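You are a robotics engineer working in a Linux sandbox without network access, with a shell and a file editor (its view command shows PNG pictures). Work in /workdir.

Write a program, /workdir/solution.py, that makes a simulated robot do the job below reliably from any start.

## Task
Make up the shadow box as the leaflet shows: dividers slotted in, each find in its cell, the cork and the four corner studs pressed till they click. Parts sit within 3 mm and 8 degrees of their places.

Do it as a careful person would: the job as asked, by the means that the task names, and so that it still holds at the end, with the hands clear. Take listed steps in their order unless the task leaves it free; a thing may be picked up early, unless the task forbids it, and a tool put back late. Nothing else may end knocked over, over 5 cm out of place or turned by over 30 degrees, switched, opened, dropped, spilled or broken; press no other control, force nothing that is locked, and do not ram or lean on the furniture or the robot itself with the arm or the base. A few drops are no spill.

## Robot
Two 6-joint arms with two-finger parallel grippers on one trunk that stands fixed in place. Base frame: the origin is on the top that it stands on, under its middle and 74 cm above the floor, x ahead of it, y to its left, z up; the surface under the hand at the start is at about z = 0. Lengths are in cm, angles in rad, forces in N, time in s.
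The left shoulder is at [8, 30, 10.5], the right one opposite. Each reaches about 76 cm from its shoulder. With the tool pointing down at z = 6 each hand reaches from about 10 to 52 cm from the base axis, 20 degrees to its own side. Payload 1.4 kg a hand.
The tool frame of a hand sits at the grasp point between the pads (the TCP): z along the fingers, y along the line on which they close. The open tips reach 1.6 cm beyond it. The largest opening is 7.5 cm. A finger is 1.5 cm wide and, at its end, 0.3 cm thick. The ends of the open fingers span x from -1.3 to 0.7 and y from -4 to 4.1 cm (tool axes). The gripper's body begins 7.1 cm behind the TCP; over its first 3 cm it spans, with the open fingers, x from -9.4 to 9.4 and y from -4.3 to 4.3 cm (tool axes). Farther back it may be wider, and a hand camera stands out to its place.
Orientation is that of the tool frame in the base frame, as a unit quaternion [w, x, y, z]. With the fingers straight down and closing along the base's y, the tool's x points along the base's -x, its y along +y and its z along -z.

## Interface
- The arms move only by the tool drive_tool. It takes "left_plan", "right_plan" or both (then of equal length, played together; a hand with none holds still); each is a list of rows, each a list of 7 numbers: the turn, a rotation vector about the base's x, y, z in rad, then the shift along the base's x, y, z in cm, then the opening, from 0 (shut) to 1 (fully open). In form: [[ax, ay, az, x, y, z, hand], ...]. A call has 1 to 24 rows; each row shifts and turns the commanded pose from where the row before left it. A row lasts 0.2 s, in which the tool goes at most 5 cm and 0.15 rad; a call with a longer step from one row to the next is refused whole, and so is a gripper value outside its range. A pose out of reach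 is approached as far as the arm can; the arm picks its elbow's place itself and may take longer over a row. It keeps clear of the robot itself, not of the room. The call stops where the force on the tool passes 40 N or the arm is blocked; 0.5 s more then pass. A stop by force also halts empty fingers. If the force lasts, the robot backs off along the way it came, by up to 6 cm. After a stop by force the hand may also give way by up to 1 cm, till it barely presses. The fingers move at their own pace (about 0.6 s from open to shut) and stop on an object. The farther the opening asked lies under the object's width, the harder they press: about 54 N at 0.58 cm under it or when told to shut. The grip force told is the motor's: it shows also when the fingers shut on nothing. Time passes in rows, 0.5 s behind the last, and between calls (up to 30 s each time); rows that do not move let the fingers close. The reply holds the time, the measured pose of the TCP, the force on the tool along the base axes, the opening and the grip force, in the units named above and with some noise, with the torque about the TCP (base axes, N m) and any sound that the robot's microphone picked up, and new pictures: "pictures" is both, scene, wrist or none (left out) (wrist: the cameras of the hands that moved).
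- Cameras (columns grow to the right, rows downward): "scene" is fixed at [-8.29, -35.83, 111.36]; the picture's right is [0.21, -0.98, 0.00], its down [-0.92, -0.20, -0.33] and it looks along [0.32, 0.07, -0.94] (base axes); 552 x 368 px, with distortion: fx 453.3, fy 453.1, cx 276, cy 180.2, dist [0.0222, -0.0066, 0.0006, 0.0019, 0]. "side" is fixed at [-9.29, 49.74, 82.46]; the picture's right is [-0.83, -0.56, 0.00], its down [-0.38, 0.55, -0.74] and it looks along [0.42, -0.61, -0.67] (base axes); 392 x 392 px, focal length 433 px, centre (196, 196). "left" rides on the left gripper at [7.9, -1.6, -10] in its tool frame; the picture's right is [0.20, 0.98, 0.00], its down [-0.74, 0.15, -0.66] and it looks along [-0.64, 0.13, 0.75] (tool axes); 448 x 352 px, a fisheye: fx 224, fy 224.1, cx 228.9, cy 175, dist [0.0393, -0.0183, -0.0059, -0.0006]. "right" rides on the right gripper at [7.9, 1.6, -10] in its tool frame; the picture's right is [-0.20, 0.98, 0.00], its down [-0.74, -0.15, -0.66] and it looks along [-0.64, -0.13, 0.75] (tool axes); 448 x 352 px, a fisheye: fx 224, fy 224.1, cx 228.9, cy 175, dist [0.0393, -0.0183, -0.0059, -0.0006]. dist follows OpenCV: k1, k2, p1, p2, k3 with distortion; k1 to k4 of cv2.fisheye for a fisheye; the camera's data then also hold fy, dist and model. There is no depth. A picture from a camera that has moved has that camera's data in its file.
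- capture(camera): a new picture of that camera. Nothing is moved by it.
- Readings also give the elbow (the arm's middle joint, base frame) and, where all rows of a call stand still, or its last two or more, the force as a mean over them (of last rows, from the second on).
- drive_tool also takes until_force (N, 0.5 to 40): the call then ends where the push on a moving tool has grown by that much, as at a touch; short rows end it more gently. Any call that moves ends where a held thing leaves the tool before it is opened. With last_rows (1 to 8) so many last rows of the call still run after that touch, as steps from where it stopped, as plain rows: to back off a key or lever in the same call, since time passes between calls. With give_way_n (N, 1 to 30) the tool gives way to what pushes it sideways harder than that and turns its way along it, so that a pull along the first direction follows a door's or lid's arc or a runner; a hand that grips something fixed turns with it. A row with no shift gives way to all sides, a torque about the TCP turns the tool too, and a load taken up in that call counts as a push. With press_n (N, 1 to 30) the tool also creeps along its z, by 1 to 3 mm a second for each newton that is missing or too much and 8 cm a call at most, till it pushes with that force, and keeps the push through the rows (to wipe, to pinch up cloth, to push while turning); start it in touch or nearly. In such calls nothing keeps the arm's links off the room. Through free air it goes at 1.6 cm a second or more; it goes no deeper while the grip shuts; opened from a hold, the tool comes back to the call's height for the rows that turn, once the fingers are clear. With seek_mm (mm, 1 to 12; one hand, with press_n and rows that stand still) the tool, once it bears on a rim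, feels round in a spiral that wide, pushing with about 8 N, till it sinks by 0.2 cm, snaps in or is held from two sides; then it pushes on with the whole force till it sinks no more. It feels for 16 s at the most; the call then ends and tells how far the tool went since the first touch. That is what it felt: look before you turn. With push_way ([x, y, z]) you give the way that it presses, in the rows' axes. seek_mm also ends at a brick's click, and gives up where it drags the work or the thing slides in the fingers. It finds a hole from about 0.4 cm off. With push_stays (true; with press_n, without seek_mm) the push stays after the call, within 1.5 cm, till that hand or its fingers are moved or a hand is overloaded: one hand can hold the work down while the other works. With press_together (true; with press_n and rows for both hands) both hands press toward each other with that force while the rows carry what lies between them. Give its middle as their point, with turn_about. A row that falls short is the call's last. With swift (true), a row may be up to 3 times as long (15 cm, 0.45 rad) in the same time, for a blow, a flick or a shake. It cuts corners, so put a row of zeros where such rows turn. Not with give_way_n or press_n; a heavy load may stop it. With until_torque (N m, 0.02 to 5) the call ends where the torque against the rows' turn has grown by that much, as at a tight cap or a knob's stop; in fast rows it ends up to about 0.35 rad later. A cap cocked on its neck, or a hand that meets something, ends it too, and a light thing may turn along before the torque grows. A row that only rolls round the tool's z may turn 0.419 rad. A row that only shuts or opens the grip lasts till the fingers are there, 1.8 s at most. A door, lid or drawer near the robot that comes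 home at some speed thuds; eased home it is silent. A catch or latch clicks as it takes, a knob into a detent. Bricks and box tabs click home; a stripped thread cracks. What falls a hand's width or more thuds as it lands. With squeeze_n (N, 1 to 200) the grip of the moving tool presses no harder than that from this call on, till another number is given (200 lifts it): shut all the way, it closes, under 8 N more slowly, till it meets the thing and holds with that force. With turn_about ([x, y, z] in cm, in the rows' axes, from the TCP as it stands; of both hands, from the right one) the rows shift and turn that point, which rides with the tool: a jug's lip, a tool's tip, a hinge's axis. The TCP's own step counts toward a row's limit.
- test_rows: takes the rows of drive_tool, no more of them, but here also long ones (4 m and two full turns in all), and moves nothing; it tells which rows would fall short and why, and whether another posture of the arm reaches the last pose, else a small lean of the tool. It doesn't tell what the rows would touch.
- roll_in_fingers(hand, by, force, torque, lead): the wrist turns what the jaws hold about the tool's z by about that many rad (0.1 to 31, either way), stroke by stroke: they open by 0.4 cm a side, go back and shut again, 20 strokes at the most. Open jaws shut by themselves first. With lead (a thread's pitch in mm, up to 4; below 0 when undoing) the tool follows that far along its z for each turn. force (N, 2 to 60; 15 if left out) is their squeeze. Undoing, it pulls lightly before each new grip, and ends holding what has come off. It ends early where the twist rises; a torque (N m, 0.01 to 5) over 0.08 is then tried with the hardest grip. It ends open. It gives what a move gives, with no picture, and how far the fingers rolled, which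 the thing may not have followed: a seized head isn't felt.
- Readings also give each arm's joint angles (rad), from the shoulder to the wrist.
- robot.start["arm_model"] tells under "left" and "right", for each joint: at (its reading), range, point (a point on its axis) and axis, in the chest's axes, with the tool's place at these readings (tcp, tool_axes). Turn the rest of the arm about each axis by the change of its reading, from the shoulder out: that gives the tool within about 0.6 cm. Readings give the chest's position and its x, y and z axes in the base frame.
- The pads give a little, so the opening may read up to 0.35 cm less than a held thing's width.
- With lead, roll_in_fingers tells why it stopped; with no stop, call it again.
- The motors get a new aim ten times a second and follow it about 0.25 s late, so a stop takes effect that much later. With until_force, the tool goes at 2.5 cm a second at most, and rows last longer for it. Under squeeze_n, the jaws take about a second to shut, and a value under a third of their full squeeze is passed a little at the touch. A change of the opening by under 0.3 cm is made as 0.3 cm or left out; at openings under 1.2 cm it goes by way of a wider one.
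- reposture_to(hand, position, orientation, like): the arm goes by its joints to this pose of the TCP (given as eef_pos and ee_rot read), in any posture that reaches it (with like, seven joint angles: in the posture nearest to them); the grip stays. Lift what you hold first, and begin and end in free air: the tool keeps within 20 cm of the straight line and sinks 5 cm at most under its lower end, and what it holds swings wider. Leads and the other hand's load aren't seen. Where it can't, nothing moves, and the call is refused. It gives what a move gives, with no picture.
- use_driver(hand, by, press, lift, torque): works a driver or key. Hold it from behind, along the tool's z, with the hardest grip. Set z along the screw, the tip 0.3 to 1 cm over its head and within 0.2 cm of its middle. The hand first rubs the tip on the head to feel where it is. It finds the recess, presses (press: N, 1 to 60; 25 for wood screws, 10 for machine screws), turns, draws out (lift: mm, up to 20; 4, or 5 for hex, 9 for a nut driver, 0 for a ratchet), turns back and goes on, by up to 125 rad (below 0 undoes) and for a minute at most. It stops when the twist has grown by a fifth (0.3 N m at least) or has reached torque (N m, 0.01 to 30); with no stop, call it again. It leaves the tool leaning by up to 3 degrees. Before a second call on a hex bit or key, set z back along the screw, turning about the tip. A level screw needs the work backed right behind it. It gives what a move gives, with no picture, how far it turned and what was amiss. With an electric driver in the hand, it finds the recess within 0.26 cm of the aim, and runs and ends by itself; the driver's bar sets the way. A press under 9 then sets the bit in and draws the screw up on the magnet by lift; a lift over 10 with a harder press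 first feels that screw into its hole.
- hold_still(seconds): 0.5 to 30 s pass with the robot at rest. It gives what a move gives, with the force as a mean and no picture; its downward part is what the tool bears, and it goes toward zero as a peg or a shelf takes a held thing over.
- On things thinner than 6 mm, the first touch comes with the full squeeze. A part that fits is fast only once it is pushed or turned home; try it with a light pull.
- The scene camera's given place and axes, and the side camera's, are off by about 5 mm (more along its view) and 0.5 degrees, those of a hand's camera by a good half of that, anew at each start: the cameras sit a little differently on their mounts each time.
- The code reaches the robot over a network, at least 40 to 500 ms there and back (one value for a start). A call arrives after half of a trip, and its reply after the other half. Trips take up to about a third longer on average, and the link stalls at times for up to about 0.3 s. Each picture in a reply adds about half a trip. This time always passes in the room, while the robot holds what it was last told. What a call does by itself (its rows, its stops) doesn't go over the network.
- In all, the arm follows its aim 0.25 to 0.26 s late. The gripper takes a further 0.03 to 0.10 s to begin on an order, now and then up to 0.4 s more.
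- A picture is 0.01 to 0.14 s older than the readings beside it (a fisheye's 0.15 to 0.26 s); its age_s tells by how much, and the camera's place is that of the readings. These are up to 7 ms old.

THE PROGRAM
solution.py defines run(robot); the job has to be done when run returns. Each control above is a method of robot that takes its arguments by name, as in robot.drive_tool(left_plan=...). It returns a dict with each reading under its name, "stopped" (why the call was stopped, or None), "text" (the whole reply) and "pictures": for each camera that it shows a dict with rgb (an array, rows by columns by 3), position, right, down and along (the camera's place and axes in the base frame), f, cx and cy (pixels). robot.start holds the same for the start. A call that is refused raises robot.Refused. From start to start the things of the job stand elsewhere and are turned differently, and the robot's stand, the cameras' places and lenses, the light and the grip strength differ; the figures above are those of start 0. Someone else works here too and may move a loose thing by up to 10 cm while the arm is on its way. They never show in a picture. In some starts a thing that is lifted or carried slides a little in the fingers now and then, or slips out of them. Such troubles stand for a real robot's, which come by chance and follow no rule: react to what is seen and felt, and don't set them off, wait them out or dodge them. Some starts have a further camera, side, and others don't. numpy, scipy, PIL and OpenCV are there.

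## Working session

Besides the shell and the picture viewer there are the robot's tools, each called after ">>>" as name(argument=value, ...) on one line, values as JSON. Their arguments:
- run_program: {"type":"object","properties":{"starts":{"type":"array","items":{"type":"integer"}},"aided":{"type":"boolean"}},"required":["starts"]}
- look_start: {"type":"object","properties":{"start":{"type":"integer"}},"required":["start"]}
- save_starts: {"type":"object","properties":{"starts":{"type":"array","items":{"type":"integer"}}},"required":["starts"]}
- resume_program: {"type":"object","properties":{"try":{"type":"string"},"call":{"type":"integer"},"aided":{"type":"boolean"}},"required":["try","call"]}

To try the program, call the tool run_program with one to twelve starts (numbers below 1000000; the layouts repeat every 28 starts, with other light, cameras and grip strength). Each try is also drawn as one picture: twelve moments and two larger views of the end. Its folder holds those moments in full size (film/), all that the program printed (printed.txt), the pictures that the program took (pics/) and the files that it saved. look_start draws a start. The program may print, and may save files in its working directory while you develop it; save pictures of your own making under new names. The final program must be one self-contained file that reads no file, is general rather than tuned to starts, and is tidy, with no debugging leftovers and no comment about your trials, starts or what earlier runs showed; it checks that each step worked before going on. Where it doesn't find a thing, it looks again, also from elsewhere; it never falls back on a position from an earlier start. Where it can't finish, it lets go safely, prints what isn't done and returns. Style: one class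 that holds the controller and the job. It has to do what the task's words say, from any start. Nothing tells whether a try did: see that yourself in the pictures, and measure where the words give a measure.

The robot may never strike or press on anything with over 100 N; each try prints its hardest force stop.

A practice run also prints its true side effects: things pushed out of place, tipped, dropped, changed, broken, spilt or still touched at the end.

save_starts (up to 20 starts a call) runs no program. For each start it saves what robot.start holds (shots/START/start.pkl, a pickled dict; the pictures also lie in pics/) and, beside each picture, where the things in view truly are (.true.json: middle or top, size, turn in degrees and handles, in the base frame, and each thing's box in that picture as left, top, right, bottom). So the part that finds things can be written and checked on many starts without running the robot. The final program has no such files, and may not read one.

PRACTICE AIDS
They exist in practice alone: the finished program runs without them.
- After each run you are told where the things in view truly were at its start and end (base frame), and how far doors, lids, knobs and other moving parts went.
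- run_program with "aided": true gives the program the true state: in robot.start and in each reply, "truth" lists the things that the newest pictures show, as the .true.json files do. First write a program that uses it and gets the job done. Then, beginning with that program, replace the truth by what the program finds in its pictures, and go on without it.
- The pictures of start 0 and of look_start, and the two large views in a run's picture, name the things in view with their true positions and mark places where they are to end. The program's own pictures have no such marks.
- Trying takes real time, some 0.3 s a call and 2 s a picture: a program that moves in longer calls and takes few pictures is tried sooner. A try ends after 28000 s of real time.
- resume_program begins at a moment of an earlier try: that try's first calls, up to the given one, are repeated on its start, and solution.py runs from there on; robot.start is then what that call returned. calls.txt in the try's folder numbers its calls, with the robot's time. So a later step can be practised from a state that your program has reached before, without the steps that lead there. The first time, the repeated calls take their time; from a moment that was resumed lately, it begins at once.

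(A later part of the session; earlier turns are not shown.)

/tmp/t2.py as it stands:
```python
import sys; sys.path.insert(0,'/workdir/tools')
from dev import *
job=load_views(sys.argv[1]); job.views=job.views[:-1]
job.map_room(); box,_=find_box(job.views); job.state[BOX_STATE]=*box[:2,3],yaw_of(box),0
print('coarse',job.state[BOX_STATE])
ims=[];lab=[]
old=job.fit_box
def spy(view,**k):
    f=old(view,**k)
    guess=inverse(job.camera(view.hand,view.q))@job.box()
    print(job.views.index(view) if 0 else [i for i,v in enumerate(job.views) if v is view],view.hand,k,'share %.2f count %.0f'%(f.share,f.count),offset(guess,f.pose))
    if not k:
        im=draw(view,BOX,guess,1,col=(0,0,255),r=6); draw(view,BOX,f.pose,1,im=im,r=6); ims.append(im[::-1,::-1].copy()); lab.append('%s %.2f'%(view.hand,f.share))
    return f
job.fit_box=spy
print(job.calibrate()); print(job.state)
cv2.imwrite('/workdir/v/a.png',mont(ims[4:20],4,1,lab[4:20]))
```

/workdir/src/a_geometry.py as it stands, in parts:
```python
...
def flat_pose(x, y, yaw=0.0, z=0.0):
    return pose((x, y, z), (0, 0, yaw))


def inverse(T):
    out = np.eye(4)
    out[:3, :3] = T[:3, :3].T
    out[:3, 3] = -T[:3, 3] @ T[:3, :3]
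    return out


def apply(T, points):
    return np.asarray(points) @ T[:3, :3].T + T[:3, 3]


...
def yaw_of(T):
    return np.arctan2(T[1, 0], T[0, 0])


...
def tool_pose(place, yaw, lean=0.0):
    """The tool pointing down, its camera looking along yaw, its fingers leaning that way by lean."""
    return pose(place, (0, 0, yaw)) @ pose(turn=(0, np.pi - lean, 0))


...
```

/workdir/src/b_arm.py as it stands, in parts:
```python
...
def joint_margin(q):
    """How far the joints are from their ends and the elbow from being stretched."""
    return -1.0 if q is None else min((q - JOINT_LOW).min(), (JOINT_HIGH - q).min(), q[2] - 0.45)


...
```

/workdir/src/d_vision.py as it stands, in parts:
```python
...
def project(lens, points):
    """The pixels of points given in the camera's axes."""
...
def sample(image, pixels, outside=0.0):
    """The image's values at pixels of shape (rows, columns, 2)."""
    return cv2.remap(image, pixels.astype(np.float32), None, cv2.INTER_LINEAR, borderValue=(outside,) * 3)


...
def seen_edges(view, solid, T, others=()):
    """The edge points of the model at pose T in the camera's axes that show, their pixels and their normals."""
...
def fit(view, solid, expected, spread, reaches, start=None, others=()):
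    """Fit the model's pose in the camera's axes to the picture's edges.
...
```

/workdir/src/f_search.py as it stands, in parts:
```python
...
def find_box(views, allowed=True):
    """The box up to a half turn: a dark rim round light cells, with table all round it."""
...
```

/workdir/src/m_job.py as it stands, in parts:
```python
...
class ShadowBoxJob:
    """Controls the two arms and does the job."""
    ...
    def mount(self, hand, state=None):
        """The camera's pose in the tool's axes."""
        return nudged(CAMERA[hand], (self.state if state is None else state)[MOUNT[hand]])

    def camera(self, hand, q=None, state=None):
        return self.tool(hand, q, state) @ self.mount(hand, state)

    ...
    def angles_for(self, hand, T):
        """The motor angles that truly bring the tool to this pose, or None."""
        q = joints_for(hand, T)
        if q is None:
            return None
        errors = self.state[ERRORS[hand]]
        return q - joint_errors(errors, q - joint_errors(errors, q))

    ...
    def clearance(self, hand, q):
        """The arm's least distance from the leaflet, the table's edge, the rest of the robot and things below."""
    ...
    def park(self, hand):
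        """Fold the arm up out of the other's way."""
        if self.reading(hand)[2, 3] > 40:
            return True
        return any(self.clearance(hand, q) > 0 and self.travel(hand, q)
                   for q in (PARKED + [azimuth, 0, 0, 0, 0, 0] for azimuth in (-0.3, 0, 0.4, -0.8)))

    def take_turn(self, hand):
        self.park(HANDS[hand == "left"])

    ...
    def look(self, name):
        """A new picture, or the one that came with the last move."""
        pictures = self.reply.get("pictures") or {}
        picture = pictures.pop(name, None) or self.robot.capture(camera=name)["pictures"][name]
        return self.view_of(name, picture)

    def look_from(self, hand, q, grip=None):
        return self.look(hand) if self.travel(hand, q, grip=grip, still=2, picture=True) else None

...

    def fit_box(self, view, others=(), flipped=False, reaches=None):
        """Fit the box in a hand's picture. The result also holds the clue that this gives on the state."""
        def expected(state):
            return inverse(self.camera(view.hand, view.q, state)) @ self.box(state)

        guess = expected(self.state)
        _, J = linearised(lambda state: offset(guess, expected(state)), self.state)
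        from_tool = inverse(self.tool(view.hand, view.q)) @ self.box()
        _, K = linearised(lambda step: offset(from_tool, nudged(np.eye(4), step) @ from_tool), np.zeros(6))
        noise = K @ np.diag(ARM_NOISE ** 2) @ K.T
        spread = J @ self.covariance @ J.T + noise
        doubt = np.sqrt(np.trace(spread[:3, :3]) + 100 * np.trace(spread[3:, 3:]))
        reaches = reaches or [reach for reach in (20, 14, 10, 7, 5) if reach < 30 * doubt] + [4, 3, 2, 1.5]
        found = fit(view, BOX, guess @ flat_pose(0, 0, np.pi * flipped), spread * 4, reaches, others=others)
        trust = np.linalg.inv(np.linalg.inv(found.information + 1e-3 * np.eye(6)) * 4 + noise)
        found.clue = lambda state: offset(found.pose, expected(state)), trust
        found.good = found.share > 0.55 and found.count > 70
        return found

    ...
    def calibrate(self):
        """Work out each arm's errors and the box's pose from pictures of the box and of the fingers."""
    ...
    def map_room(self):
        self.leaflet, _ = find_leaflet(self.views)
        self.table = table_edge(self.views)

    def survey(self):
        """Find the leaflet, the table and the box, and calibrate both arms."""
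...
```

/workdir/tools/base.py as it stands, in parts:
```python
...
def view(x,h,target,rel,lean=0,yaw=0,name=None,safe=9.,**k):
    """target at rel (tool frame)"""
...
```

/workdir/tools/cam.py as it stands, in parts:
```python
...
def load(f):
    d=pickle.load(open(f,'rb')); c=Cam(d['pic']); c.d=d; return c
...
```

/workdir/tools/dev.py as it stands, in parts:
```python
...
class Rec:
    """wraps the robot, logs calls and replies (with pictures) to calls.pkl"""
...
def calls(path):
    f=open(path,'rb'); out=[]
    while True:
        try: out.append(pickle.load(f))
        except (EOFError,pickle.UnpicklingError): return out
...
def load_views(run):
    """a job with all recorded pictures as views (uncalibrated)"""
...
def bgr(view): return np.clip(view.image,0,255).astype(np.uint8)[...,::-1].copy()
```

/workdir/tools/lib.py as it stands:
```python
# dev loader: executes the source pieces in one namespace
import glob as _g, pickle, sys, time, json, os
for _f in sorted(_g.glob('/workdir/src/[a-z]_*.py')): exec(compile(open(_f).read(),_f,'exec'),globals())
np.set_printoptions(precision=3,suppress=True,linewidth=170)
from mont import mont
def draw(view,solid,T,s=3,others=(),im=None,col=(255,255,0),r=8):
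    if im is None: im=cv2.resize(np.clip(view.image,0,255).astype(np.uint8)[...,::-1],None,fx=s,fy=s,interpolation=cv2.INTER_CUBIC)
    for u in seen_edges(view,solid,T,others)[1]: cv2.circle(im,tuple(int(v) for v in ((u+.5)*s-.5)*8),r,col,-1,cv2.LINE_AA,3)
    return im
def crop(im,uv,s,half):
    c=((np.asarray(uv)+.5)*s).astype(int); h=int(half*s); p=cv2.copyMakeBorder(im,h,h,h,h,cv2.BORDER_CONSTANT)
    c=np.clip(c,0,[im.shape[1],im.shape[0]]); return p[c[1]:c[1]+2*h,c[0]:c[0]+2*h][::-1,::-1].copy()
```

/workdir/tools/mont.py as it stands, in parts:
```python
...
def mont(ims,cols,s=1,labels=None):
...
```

View /workdir/v/a.png

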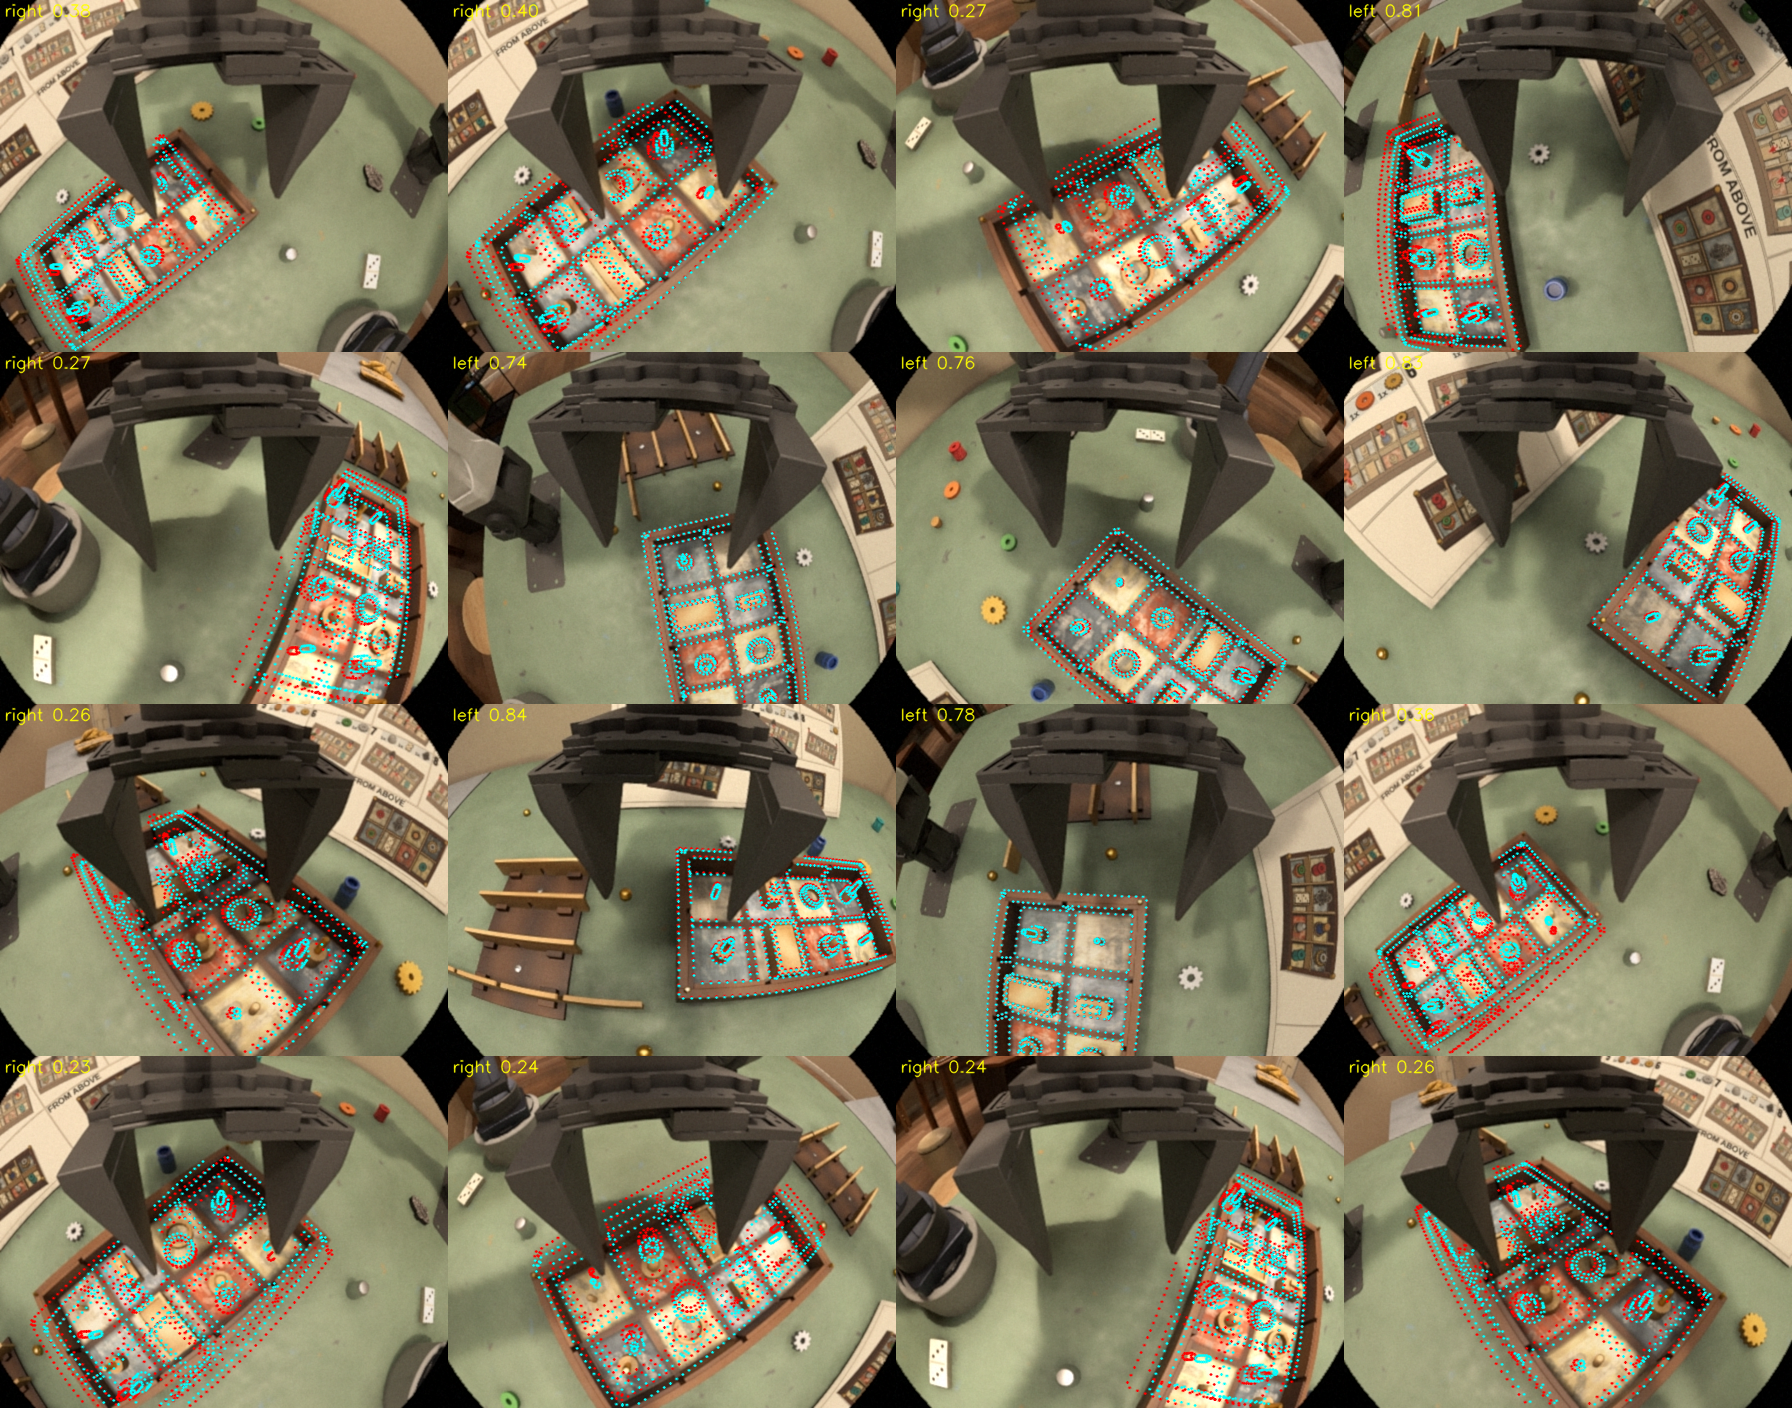

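```bash
cd /workdir; python - <<'EOF'
import re
p='src/d_vision.py'; s=open(p).read()
s=s.rstrip('\n')+'''


def edge_field(view):
    """The direction of the edges as (cos, sin) of twice its angle, fading out where they are weak."""
    smooth = np.log(cv2.GaussianBlur(view.image, (0, 0), 0.8) + 20)
    dx, dy = cv2.Sobel(smooth, -1, 1, 0) / 8, cv2.Sobel(smooth, -1, 0, 1) / 8
    xx, xy, yy = (dx * dx).sum(2), (dx * dy).sum(2), (dy * dy).sum(2)
    return np.dstack([xx - yy, 2 * xy]) * ((view.clear > 200) / (xx + yy + 0.006))[..., None].astype(np.float32)


def scan(view, solid, T, reach, turns=(0,), spacing=0.3, others=()):
    """Poses of the model, shifted in its plane by up to reach and turned, that suit the edges; the best first."""
    field = cv2.GaussianBlur(edge_field(view), (0, 0), 0.25 * spacing * view.lens[0] / norm(T[:3, 3]))
    steps = np.arange(-round(reach / spacing), round(reach / spacing) + 1) * spacing
    shifts = np.stack(np.meshgrid(steps, steps, [0]), -1).reshape(-1, 3)
    found = []
    for turn in turns:
        points, _, normals = seen_edges(view, solid, T @ flat_pose(0, 0, turn), others)
        if len(points) >= 8:
            some = np.linspace(0, len(points) - 1, min(250, len(points))).astype(int)
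            pixels = project(view.lens, apply(T, apply(flat_pose(0, 0, turn), points[some]) + shifts[:, None]))
            x, y = normals[some].T
            score = (sample(field, pixels) * np.c_[x * x - y * y, 2 * x * y]).sum(2).mean(1).reshape(len(steps), -1)
            peaks = np.flatnonzero(score >= cv2.dilate(score, np.ones((3, 3), np.uint8)))
            found += [(score.flat[peak], T @ flat_pose(*shifts[peak, :2], turn)) for peak in peaks]
    return [where for _, where in sorted(found, key=lambda pair: -pair[0])]


'''
open(p,'w').write(s)
p='src/m_job.py'; s=open(p).read()
s=s.replace('''        reaches = reaches or [reach for reach in (20, 14, 10, 7, 5) if reach < 30 * doubt] + [4, 3, 2, 1.5]
        found = fit(view, BOX, guess @ flat_pose(0, 0, np.pi * flipped), spread * 4, reaches, others=others)
''','''        guess = guess @ flat_pose(0, 0, np.pi * flipped)
        starts = [guess] if doubt < 0.5 else scan(view, BOX, guess, min(4.5, 3 * doubt), np.arange(-10, 11, 2.5) * DEG, 0.4)[:3]
        fits = [fit(view, BOX, guess, spread * 4, (8, 6, 5, 4, 3, 2, 1.5), start, others) for start in starts or [guess]]
        found = max(fits, key=lambda each: each.count)
''').replace("others=(), flipped=False, reaches=None):","others=(), flipped=False):")
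open(p,'w').write(s)
EOF
time python /tmp/t2.py 011_start2
```

```text
coarse [29.    11.     1.536  0.   ]
[13] right {'flipped': True} share 0.77 count 596 [-2.286 -0.088 -0.553  0.079 -0.093  3.078]
[13] right {} share 0.66 count 496 [-2.296 -0.093 -0.571  0.059  0.049 -0.06 ]
[15] right {'flipped': True} share 0.75 count 573 [-1.733  0.088 -0.103  0.076 -0.086  3.08 ]
[15] right {} share 0.59 count 449 [-1.713  0.089 -0.107  0.055  0.052 -0.06 ]
[18] right {'flipped': True} share 0.74 count 509 [-2.318 -0.772  0.261  0.036 -0.009  3.081]
[18] right {} share 0.59 count 420 [-2.328 -0.776  0.252  0.003  0.023 -0.06 ]
[21] left {'flipped': True} share 0.81 count 597 [-0.28  -0.123 -1.299 -0.043  0.128  3.105]
[21] left {} share 0.39 count 279 [-0.466 -0.817 -0.827 -0.033  0.002  0.008]
[13] right {} share 0.77 count 597 [ 2.286  0.087 -0.553 -0.06  -0.052 -0.061]
[15] right {} share 0.75 count 573 [-0.213 -0.445  0.039 -0.     0.002  0.001]
[18] right {} share 0.74 count 508 [-0.094  0.423  0.376  0.007 -0.013 -0.001]
[21] left {} share 0.79 count 585 [ 0.071 -0.488 -1.303  0.083  0.027 -0.049]
[17] right {} share 0.82 count 551 [-0.04  -0.253  0.009 -0.014  0.003  0.006]
[9] left {} share 0.74 count 480 [-0.025 -0.119  0.13  -0.009  0.002 -0.001]
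[8] left {} share 0.76 count 525 [ 0.224  0.164  0.284  0.005 -0.009 -0.005]
[20] left {} share 0.84 count 612 [ 0.008 -0.235  0.024 -0.005 -0.006 -0.005]
[16] right {} share 0.77 count 513 [ 0.027 -0.139 -0.098 -0.007  0.004  0.002]
[19] left {} share 0.84 count 598 [ 0.086 -0.141 -0.113 -0.004 -0.003 -0.004]
[22] left {} share 0.77 count 396 [-0.022 -0.042 -0.03   0.001  0.001  0.001]
{'left': 6, 'right': 5}
[-0.068 -0.007  0.007  0.046 -0.054  0.019  0.008  0.005  0.012  0.005 -0.018 -0.128  0.114 -0.001  0.004  0.001  0.041  0.002  0.007 -0.052 -0.    -0.075  0.007 -0.005
 -0.003 -0.01  -0.109 -0.003  0.077 -0.005 -0.001 -0.001 28.075 11.248  4.731  0.001]
real	0m11.569s
user	0m11.242s
sys	0m0.240s
```

```bash
cd /workdir; cat > solution.py <<'EOF'
import sys; sys.path.insert(0,'/workdir/tools')
from dev import *
def run(robot):
    r=Rec(robot); job=ShadowBoxJob(r); t=time.process_time()
    truth={ (x['name'],round(x['centre'][0]) if 'short' in x['name'] else 0):x for x in robot.start['truth']}
    counts=job.survey()
    print(counts,'t',job.reply['time'],'cpu',round(time.process_time()-t,1),'views',len(job.views),'box',job.state[BOX_STATE])
    for c in calls('calls.pkl'):
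        for x in c[2].get('truth') or []: truth[(x['name'],(round(x['centre'][0]),round(x['centre'][1])) if 'stud' in x['name'] else round(x['centre'][0]) if 'short' in x['name'] else 0)]=x
    log=[]
    for hand in HANDS:
        job.take_turn(hand)
        todo=[x for x in truth.values() if x['name']!='shadow box' and (x['centre'][1]>0)==(hand=='left')]
        todo.sort(key=lambda x:np.arctan2(*(np.array(x['centre'][:2])-SHOULDER[hand][:2])[::-1]))
        for x in todo:
            c=np.array(x['centre'][:2]); az=np.arctan2(*(c-SHOULDER[hand][:2])[::-1]); n=0
            for yaw,lean,back in ((0,0,1),(55,-20,-2),(-55,22,3),(-55,-20,-2),(55,22,3),(0,25,3),(0,35,6)):
                d=np.array([np.cos(az+yaw*DEG),np.sin(az+yaw*DEG)])
                q=job.angles_for(hand,tool_pose((*(c+(2-back)*d),6.6),az+yaw*DEG,lean*DEG))
                if joint_margin(q)>.05 and job.clearance(hand,q)>.5 and n<3:
                    v=job.look_from(hand,q,FULL_OPENING)
                    if v is not None: n+=1; log.append((r.n,x))
    pickle.dump(log,open('log.pkl','wb'))
    for h in HANDS: job.park(h)
    job.look('scene')
EOF
```

```text
(no output)
```

>>> run_program(starts=[4,5,8,9], aided=true)

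```text
start 4: the program ran to its end; ended at 267 s after 74 calls; force stops 0; side effects: none; picture: runs/012_start4/film.png
truly, at the start (base frame, cm): shadow box middle [21.3, -3.1, 2.1], turned 168.0 degrees; red spool middle [29.1, -34.9, 1.4], turned 165.0 degrees; teal spool middle [34.4, -38.1, 1.4], turned 19.0 degrees; tiny bottle middle [39.1, -40.8, 1.6], turned 62.0 degrees; large cog middle [33.8, -22.4, 0.4], turned 108.0 degrees; small cog middle [0.0, -36.8, 0.4], turned 82.0 degrees; large disc bead middle [26.1, -28.0, 0.4], turned 65.0 degrees; small disc bead middle [31.1, -44.5, 0.4], turned 128.0 degrees; domino middle [1.5, -14.5, 0.5], turned 55.0 degrees; resin mask middle [11.8, -21.2, 0.5], turned 14.0 degrees; thimble middle [23.8, -43.2, 1.1], turned 135.0 degrees; long divider middle [16.5, 23.3, 1.8], turned -90.0 degrees; short divider middle [21.0, 23.3, 1.8], turned -90.0 degrees; short divider middle [25.5, 23.3, 1.8], turned -90.0 degrees; short divider middle [30.0, 23.3, 1.8], turned -90.0 degrees; cork middle [22.7, -48.5, 0.7], turned 8.0 degrees
truly, at the end (base frame, cm): shadow box middle [21.3, -3.1, 2.1], turned 168.0 degrees; red spool middle [29.1, -34.9, 1.4], turned 165.0 degrees; teal spool middle [34.4, -38.1, 1.4], turned 19.0 degrees; tiny bottle middle [39.1, -40.8, 1.6], turned 62.0 degrees; large cog middle [33.8, -22.4, 0.4], turned 108.0 degrees; small cog middle [0.0, -36.8, 0.4], turned 82.0 degrees; large disc bead middle [26.1, -28.0, 0.4], turned 65.0 degrees; small disc bead middle [31.1, -44.5, 0.4], turned 128.0 degrees; domino middle [1.5, -14.5, 0.5], turned 55.0 degrees; resin mask middle [11.8, -21.2, 0.5], turned 14.0 degrees; thimble middle [23.8, -43.2, 1.1], turned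 135.0 degrees; long divider middle [16.5, 23.3, 1.8], turned -90.0 degrees; short divider middle [21.0, 23.3, 1.8], turned -90.0 degrees; short divider middle [25.5, 23.3, 1.8], turned -90.0 degrees; short divider middle [30.0, 23.3, 1.8], turned -90.0 degrees; cork middle [22.7, -48.5, 0.7], turned 8.0 degrees
{'left': 4, 'right': 6} t 82.9 cpu 14.6 views 21 box [21.393 -3.36   2.918  0.019]

start 5: the program ran to its end; ended at 278 s after 73 calls; force stops 0; side effects: none; picture: runs/012_start5/film.png
truly, at the start (base frame, cm): shadow box middle [27.2, 6.8, 2.1], turned -178.0 degrees; red spool middle [28.2, -12.7, 1.4], turned 13.0 degrees; teal spool middle [13.3, -42.0, 1.4], turned 62.0 degrees; tiny bottle middle [53.0, -41.5, 1.6], turned -32.0 degrees; large cog middle [28.4, -33.9, 0.4], turned 122.0 degrees; small cog middle [29.7, -6.8, 0.4], turned -56.0 degrees; large disc bead middle [39.9, -18.0, 0.4], turned 34.0 degrees; small disc bead middle [19.4, -4.9, 0.4], turned -59.0 degrees; domino middle [38.7, -28.3, 0.5], turned -64.0 degrees; resin mask middle [5.9, -9.5, 0.5], turned 22.0 degrees; thimble middle [15.4, -31.4, 1.1], turned 170.0 degrees; long divider middle [21.5, 28.3, 1.8], turned -90.0 degrees; short divider middle [26.0, 28.3, 1.8], turned -90.0 degrees; short divider middle [30.5, 28.3, 1.8], turned -90.0 degrees; short divider middle [35.0, 28.3, 1.8], turned -90.0 degrees; cork middle [34.1, -11.3, 0.7], turned 51.0 degrees
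truly, at the end (base frame, cm): shadow box middle [27.2, 6.8, 2.1], turned -178.0 degrees; red spool middle [28.2, -12.7, 1.4], turned 13.0 degrees; teal spool middle [13.3, -42.0, 1.4], turned 62.0 degrees; tiny bottle middle [53.0, -41.5, 1.6], turned -32.0 degrees; large cog middle [28.4, -33.9, 0.4], turned 122.0 degrees; small cog middle [29.7, -6.8, 0.4], turned -56.0 degrees; large disc bead middle [39.9, -18.0, 0.4], turned 34.0 degrees; small disc bead middle [19.4, -4.9, 0.4], turned -59.0 degrees; domino middle [38.7, -28.3, 0.5], turned -64.0 degrees; resin mask middle [5.9, -9.5, 0.5], turned 22.0 degrees; thimble middle [15.4, -31.4, 1.1], turned 170.0 degrees; long divider middle [21.5, 28.3, 1.8], turned -90.0 degrees; short divider middle [26.0, 28.3, 1.8], turned -90.0 degrees; short divider middle [30.5, 28.3, 1.8], turned -90.0 degrees; short divider middle [35.0, 28.3, 1.8], turned -90.0 degrees; cork middle [34.1, -11.3, 0.7], turned 51.0 degrees
{'left': 5, 'right': 7} t 94.8 cpu 16.8 views 23 box [27.591  6.22   3.14  -0.001]

start 8: the program ran to its end; ended at 249 s after 70 calls; force stops 0; side effects: none; picture: runs/012_start8/film.png
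truly, at the start (base frame, cm): shadow box middle [28.0, -10.0, 2.1], turned -90.0 degrees; red spool middle [42.1, -48.3, 1.4], turned 97.0 degrees; teal spool middle [39.2, -10.8, 1.4], turned 77.0 degrees; tiny bottle middle [13.0, -22.7, 1.6], turned 124.0 degrees; large cog middle [26.7, -27.4, 0.4], turned -25.0 degrees; small cog middle [17.7, -58.5, 0.4], turned 118.0 degrees; large disc bead middle [20.2, -28.9, 0.4], turned -174.0 degrees; small disc bead middle [25.2, -44.4, 0.4], turned 15.0 degrees; domino middle [14.3, -7.0, 0.5], turned 23.0 degrees; resin mask middle [35.5, -28.0, 0.5], turned -41.0 degrees; thimble middle [38.6, 2.4, 1.1], turned -109.0 degrees; long divider middle [21.5, 18.3, 1.8], turned -90.0 degrees; short divider middle [26.0, 18.3, 1.8], turned -90.0 degrees; short divider middle [30.5, 18.3, 1.8], turned -90.0 degrees; short divider middle [35.0, 18.3, 1.8], turned -90.0 degrees; cork middle [31.5, -36.4, 0.7], turned -133.0 degrees
truly, at the end (base frame, cm): shadow box middle [28.0, -10.0, 2.1], turned -90.0 degrees; red spool middle [42.1, -48.3, 1.4], turned 97.0 degrees; teal spool middle [39.2, -10.8, 1.4], turned 77.0 degrees; tiny bottle middle [13.0, -22.7, 1.6], turned 124.0 degrees; large cog middle [26.7, -27.4, 0.4], turned -25.0 degrees; small cog middle [17.7, -58.5, 0.4], turned 118.0 degrees; large disc bead middle [20.2, -28.9, 0.4], turned -174.0 degrees; small disc bead middle [25.2, -44.4, 0.4], turned 15.0 degrees; domino middle [14.3, -7.0, 0.5], turned 23.0 degrees; resin mask middle [35.5, -28.0, 0.5], turned -41.0 degrees; thimble middle [38.6, 2.4, 1.1], turned -109.0 degrees; long divider middle [21.5, 18.3, 1.8], turned -90.0 degrees; short divider middle [26.0, 18.3, 1.8], turned -90.0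 degrees; short divider middle [30.5, 18.3, 1.8], turned -90.0 degrees; short divider middle [35.0, 18.3, 1.8], turned -90.0 degrees; cork middle [31.5, -36.4, 0.7], turned -133.0 degrees
{'left': 5, 'right': 6} t 80.7 cpu 15.3 views 23 box [ 27.364 -10.351   4.678   0.001]

start 9: the program ran to its end; ended at 256 s after 71 calls; force stops 0; side effects: none; picture: runs/012_start9/film.png
truly, at the start (base frame, cm): shadow box middle [20.9, 9.0, 2.1], turned -17.0 degrees; red spool middle [21.8, -31.1, 1.4], turned 143.0 degrees; teal spool middle [39.1, -9.8, 1.4], turned -49.0 degrees; tiny bottle middle [41.1, 4.7, 1.6], turned -20.0 degrees; large cog middle [11.8, -14.8, 0.4], turned -74.0 degrees; small cog middle [35.0, -15.8, 0.4], turned -75.0 degrees; large disc bead middle [29.7, -16.7, 0.4], turned 20.0 degrees; small disc bead middle [43.8, -16.1, 0.4], turned 45.0 degrees; domino middle [42.7, -32.0, 0.5], turned -132.0 degrees; resin mask middle [30.1, -9.6, 0.5], turned 177.0 degrees; thimble middle [21.4, -4.6, 1.1], turned 6.0 degrees; long divider middle [23.3, 38.5, 1.8], turned -93.0 degrees; short divider middle [26.0, 38.3, 1.8], turned -90.0 degrees; short divider middle [30.5, 38.3, 1.8], turned -90.0 degrees; short divider middle [35.0, 38.3, 1.8], turned -90.0 degrees; cork middle [30.5, -29.0, 0.7], turned -151.0 degrees
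truly, at the end (base frame, cm): shadow box middle [20.9, 9.0, 2.1], turned -17.0 degrees; red spool middle [21.8, -31.1, 1.4], turned 143.0 degrees; teal spool middle [39.1, -9.8, 1.4], turned -49.0 degrees; tiny bottle middle [41.1, 4.7, 1.6], turned -20.0 degrees; large cog middle [11.8, -14.8, 0.4], turned -74.0 degrees; small cog middle [35.0, -15.8, 0.4], turned -75.0 degrees; large disc bead middle [29.7, -16.7, 0.4], turned 20.0 degrees; small disc bead middle [43.8, -16.1, 0.4], turned 45.0 degrees; domino middle [42.7, -32.0, 0.5], turned -132.0 degrees; resin mask middle [30.1, -9.6, 0.5], turned 177.0 degrees; thimble middle [21.4, -4.6, 1.1], turned 6.0 degrees; long divider middle [23.3, 38.5, 1.8], turned -93.0 degrees; short divider middle [26.0, 38.3, 1.8], turned -90.0 degrees; short divider middle [30.5, 38.3, 1.8], turned -90.0 degrees; short divider middle [35.0, 38.3, 1.8], turned -90.0 degrees; cork middle [30.5, -29.0, 0.7], turned -151.0 degrees
{'left': 6, 'right': 5} t 83.3 cpu 15.2 views 22 box [22.075  8.961  5.964  0.012]
```

```bash
cd /workdir; cat >> tools/dev.py <<'EOF'
def calibrated(run,fresh=False):
    job=load_views(run); f=f'/workdir/runs/{run}/cal.pkl'
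    if os.path.exists(f) and not fresh: job.state,job.covariance,job.leaflet,job.table=pickle.load(open(f,'rb'))
    else:
        allv=job.views; job.views=allv[:23]; job.map_room(); box,_=find_box(job.views); job.state[BOX_STATE]=*box[:2,3],yaw_of(box),0
        job.views=allv; job.calibrate(); job.views=allv[:23]; job.map_room(); job.views=allv
        pickle.dump((job.state,job.covariance,job.leaflet,job.table),open(f,'wb'))
    for v in job.views:
        if v.hand: v.camera=job.camera(v.hand,v.q); v.gripper=(inverse(job.mount(v.hand)),v.gripper[1])
    return job
EOF
cat > /tmp/t3.py <<'EOF'
import sys; sys.path.insert(0,'/workdir/tools')
from dev import *
import collections
out=collections.defaultdict(list)
for run in ['012_start4','012_start5','012_start8','012_start9']:
    job=calibrated(run); print(run,job.state[BOX_STATE])
    for n,x in pickle.load(open(f'/workdir/runs/{run}/log.pkl','rb')):
        v=[v for v in job.views if v.call==n][0]
        uv=project(v.lens,apply(inverse(v.camera),x['centre']))
        out[x['name']].append(crop(cv2.resize(bgr(v),None,fx=2,fy=2,interpolation=cv2.INTER_CUBIC),uv,2,42))
print({k:len(v) for k,v in out.items()})
ims=[]
for k,v in out.items():
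    if 'divider' in k: continue
    ims+=(v+[v[0]*0]*12)[:11]
cv2.imwrite('/workdir/v/a.png',mont(ims,11,1))
EOF
time python /tmp/t3.py
```

```text
012_start4 [21.324 -3.356  2.916  0.011]
012_start5 [27.553  6.181  3.138 -0.008]
012_start8 [ 27.249 -10.424   4.68    0.011]
012_start9 [21.847  8.812  5.958  0.026]
{'corner stud': 3, 'long divider': 11, 'short divider': 36, 'cork': 12, 'thimble': 11, 'small disc bead': 12, 'tiny bottle': 11, 'teal spool': 12, 'red spool': 12, 'large disc bead': 12, 'large cog': 12, 'resin mask': 10, 'domino': 10, 'small cog': 9}
real	1m42.308s
user	1m22.595s
sys	0m2.045s
```

View /workdir/v/a.png

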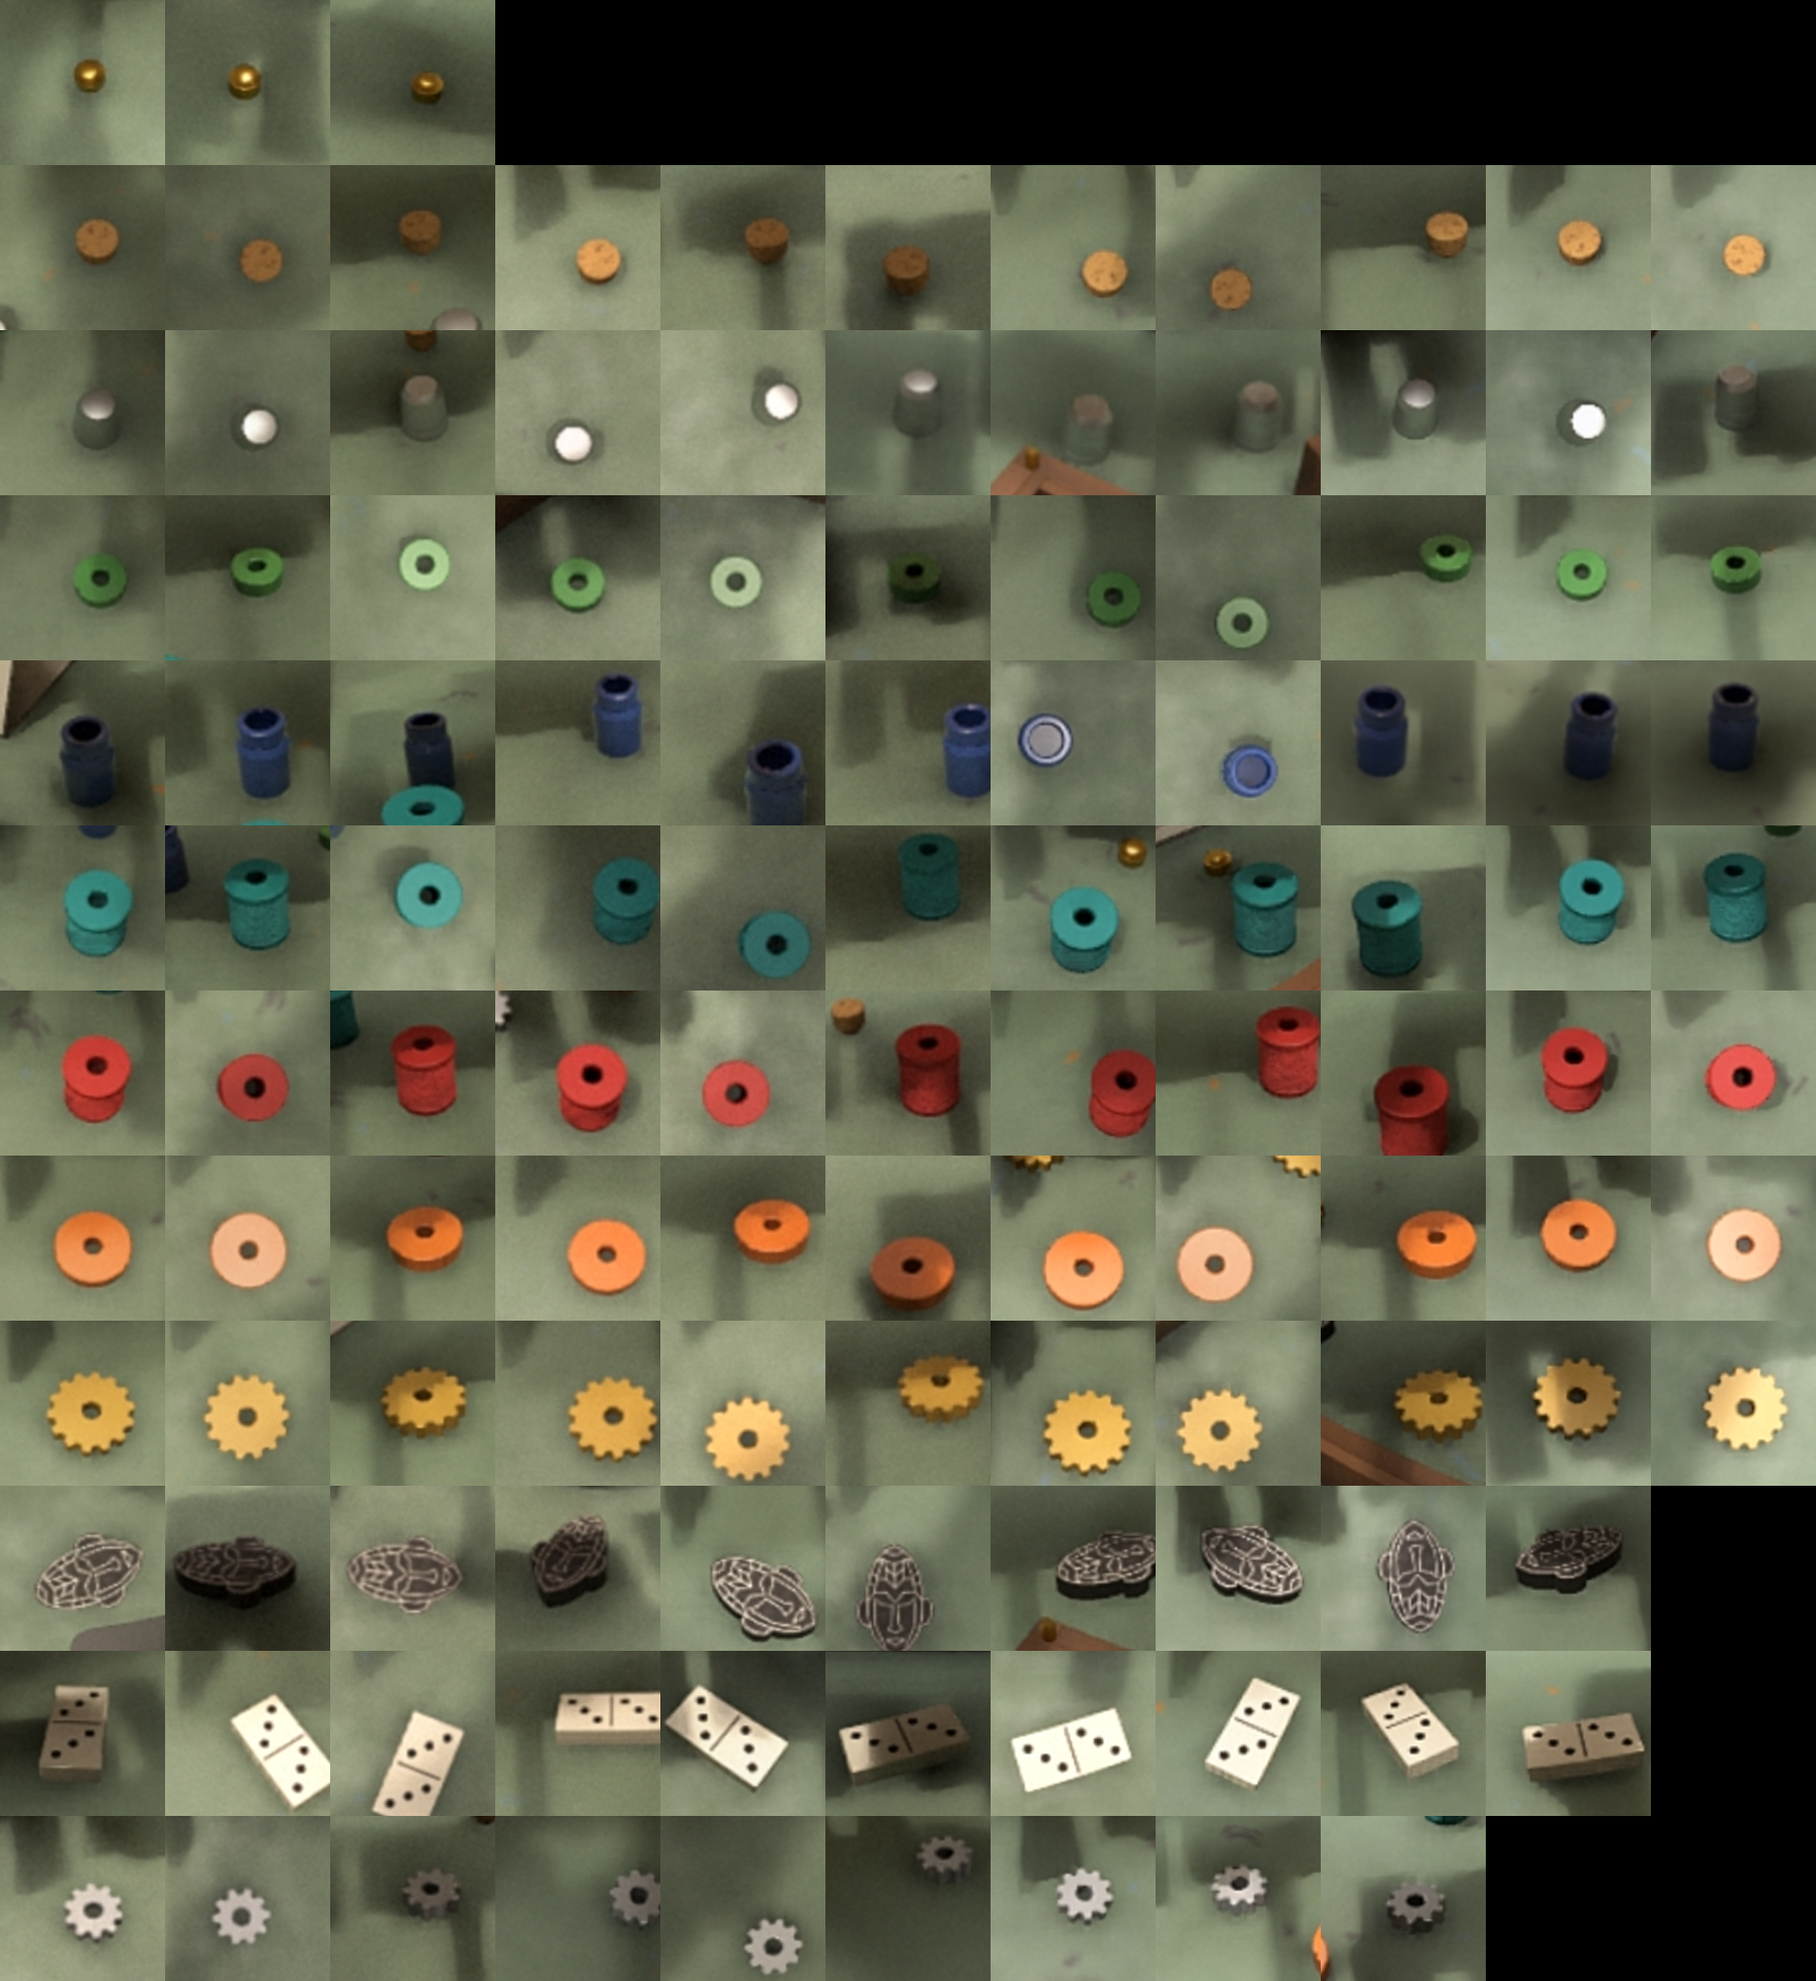

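```bash
cd /workdir; cat > /tmp/t4.py <<'EOF'
import sys; sys.path.insert(0,'/workdir/tools')
from dev import *
import collections
data=[]
for run in ['012_start4','012_start5','012_start8','012_start9']:
    job=calibrated(run)
    for n,x in pickle.load(open(f'/workdir/runs/{run}/log.pkl','rb')):
        v=[v for v in job.views if v.call==n][0]
        data.append(Record(run=run,x=x,view=Record(image=v.image.astype(np.uint8),lens=v.lens,clear=v.clear,camera=v.camera,hand=v.hand)))
pickle.dump(data,open('/workdir/v/hover.pkl','wb'))
EOF
python /tmp/t4.py; cat > /tmp/t5.py <<'EOF'
import sys; sys.path.insert(0,'/workdir/tools')
from dev import *
data=pickle.load(open('/workdir/v/hover.pkl','rb'))
ims=[]
def z(name,i,half=24,s=6):
    d=[d for d in data if d.x['name']==name][i]; v=d.view
    uv=project(v.lens,apply(inverse(v.camera),d.x['centre']))
    im=(255*(bgr(v)/255.)**.6).astype(np.uint8)
    ims.append(crop(cv2.resize(im,None,fx=s,fy=s,interpolation=cv2.INTER_CUBIC),uv,s,half))
for i in range(3): z('corner stud',i)
for i in (2,4,5): z('cork',i)
for i in (0,2,7): z('thimble',i)
for i in (1,8,10): z('tiny bottle',i)
a=mont(ims,6,1); ims=[]
for name,i in (('long divider',0),('long divider',2),('short divider',1),('short divider',5)):
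    d=[d for d in data if d.x['name']==name][i]; ims.append(cv2.resize((255*(bgr(d.view)[::-1,::-1][70:,40:-40]/255.)**.7).astype(np.uint8),(864,662),interpolation=cv2.INTER_CUBIC))
cv2.imwrite('/workdir/v/a.png',np.vstack([a,mont(ims,2,1)]))
EOF
python /tmp/t5.py
```

```text
(no output)
```

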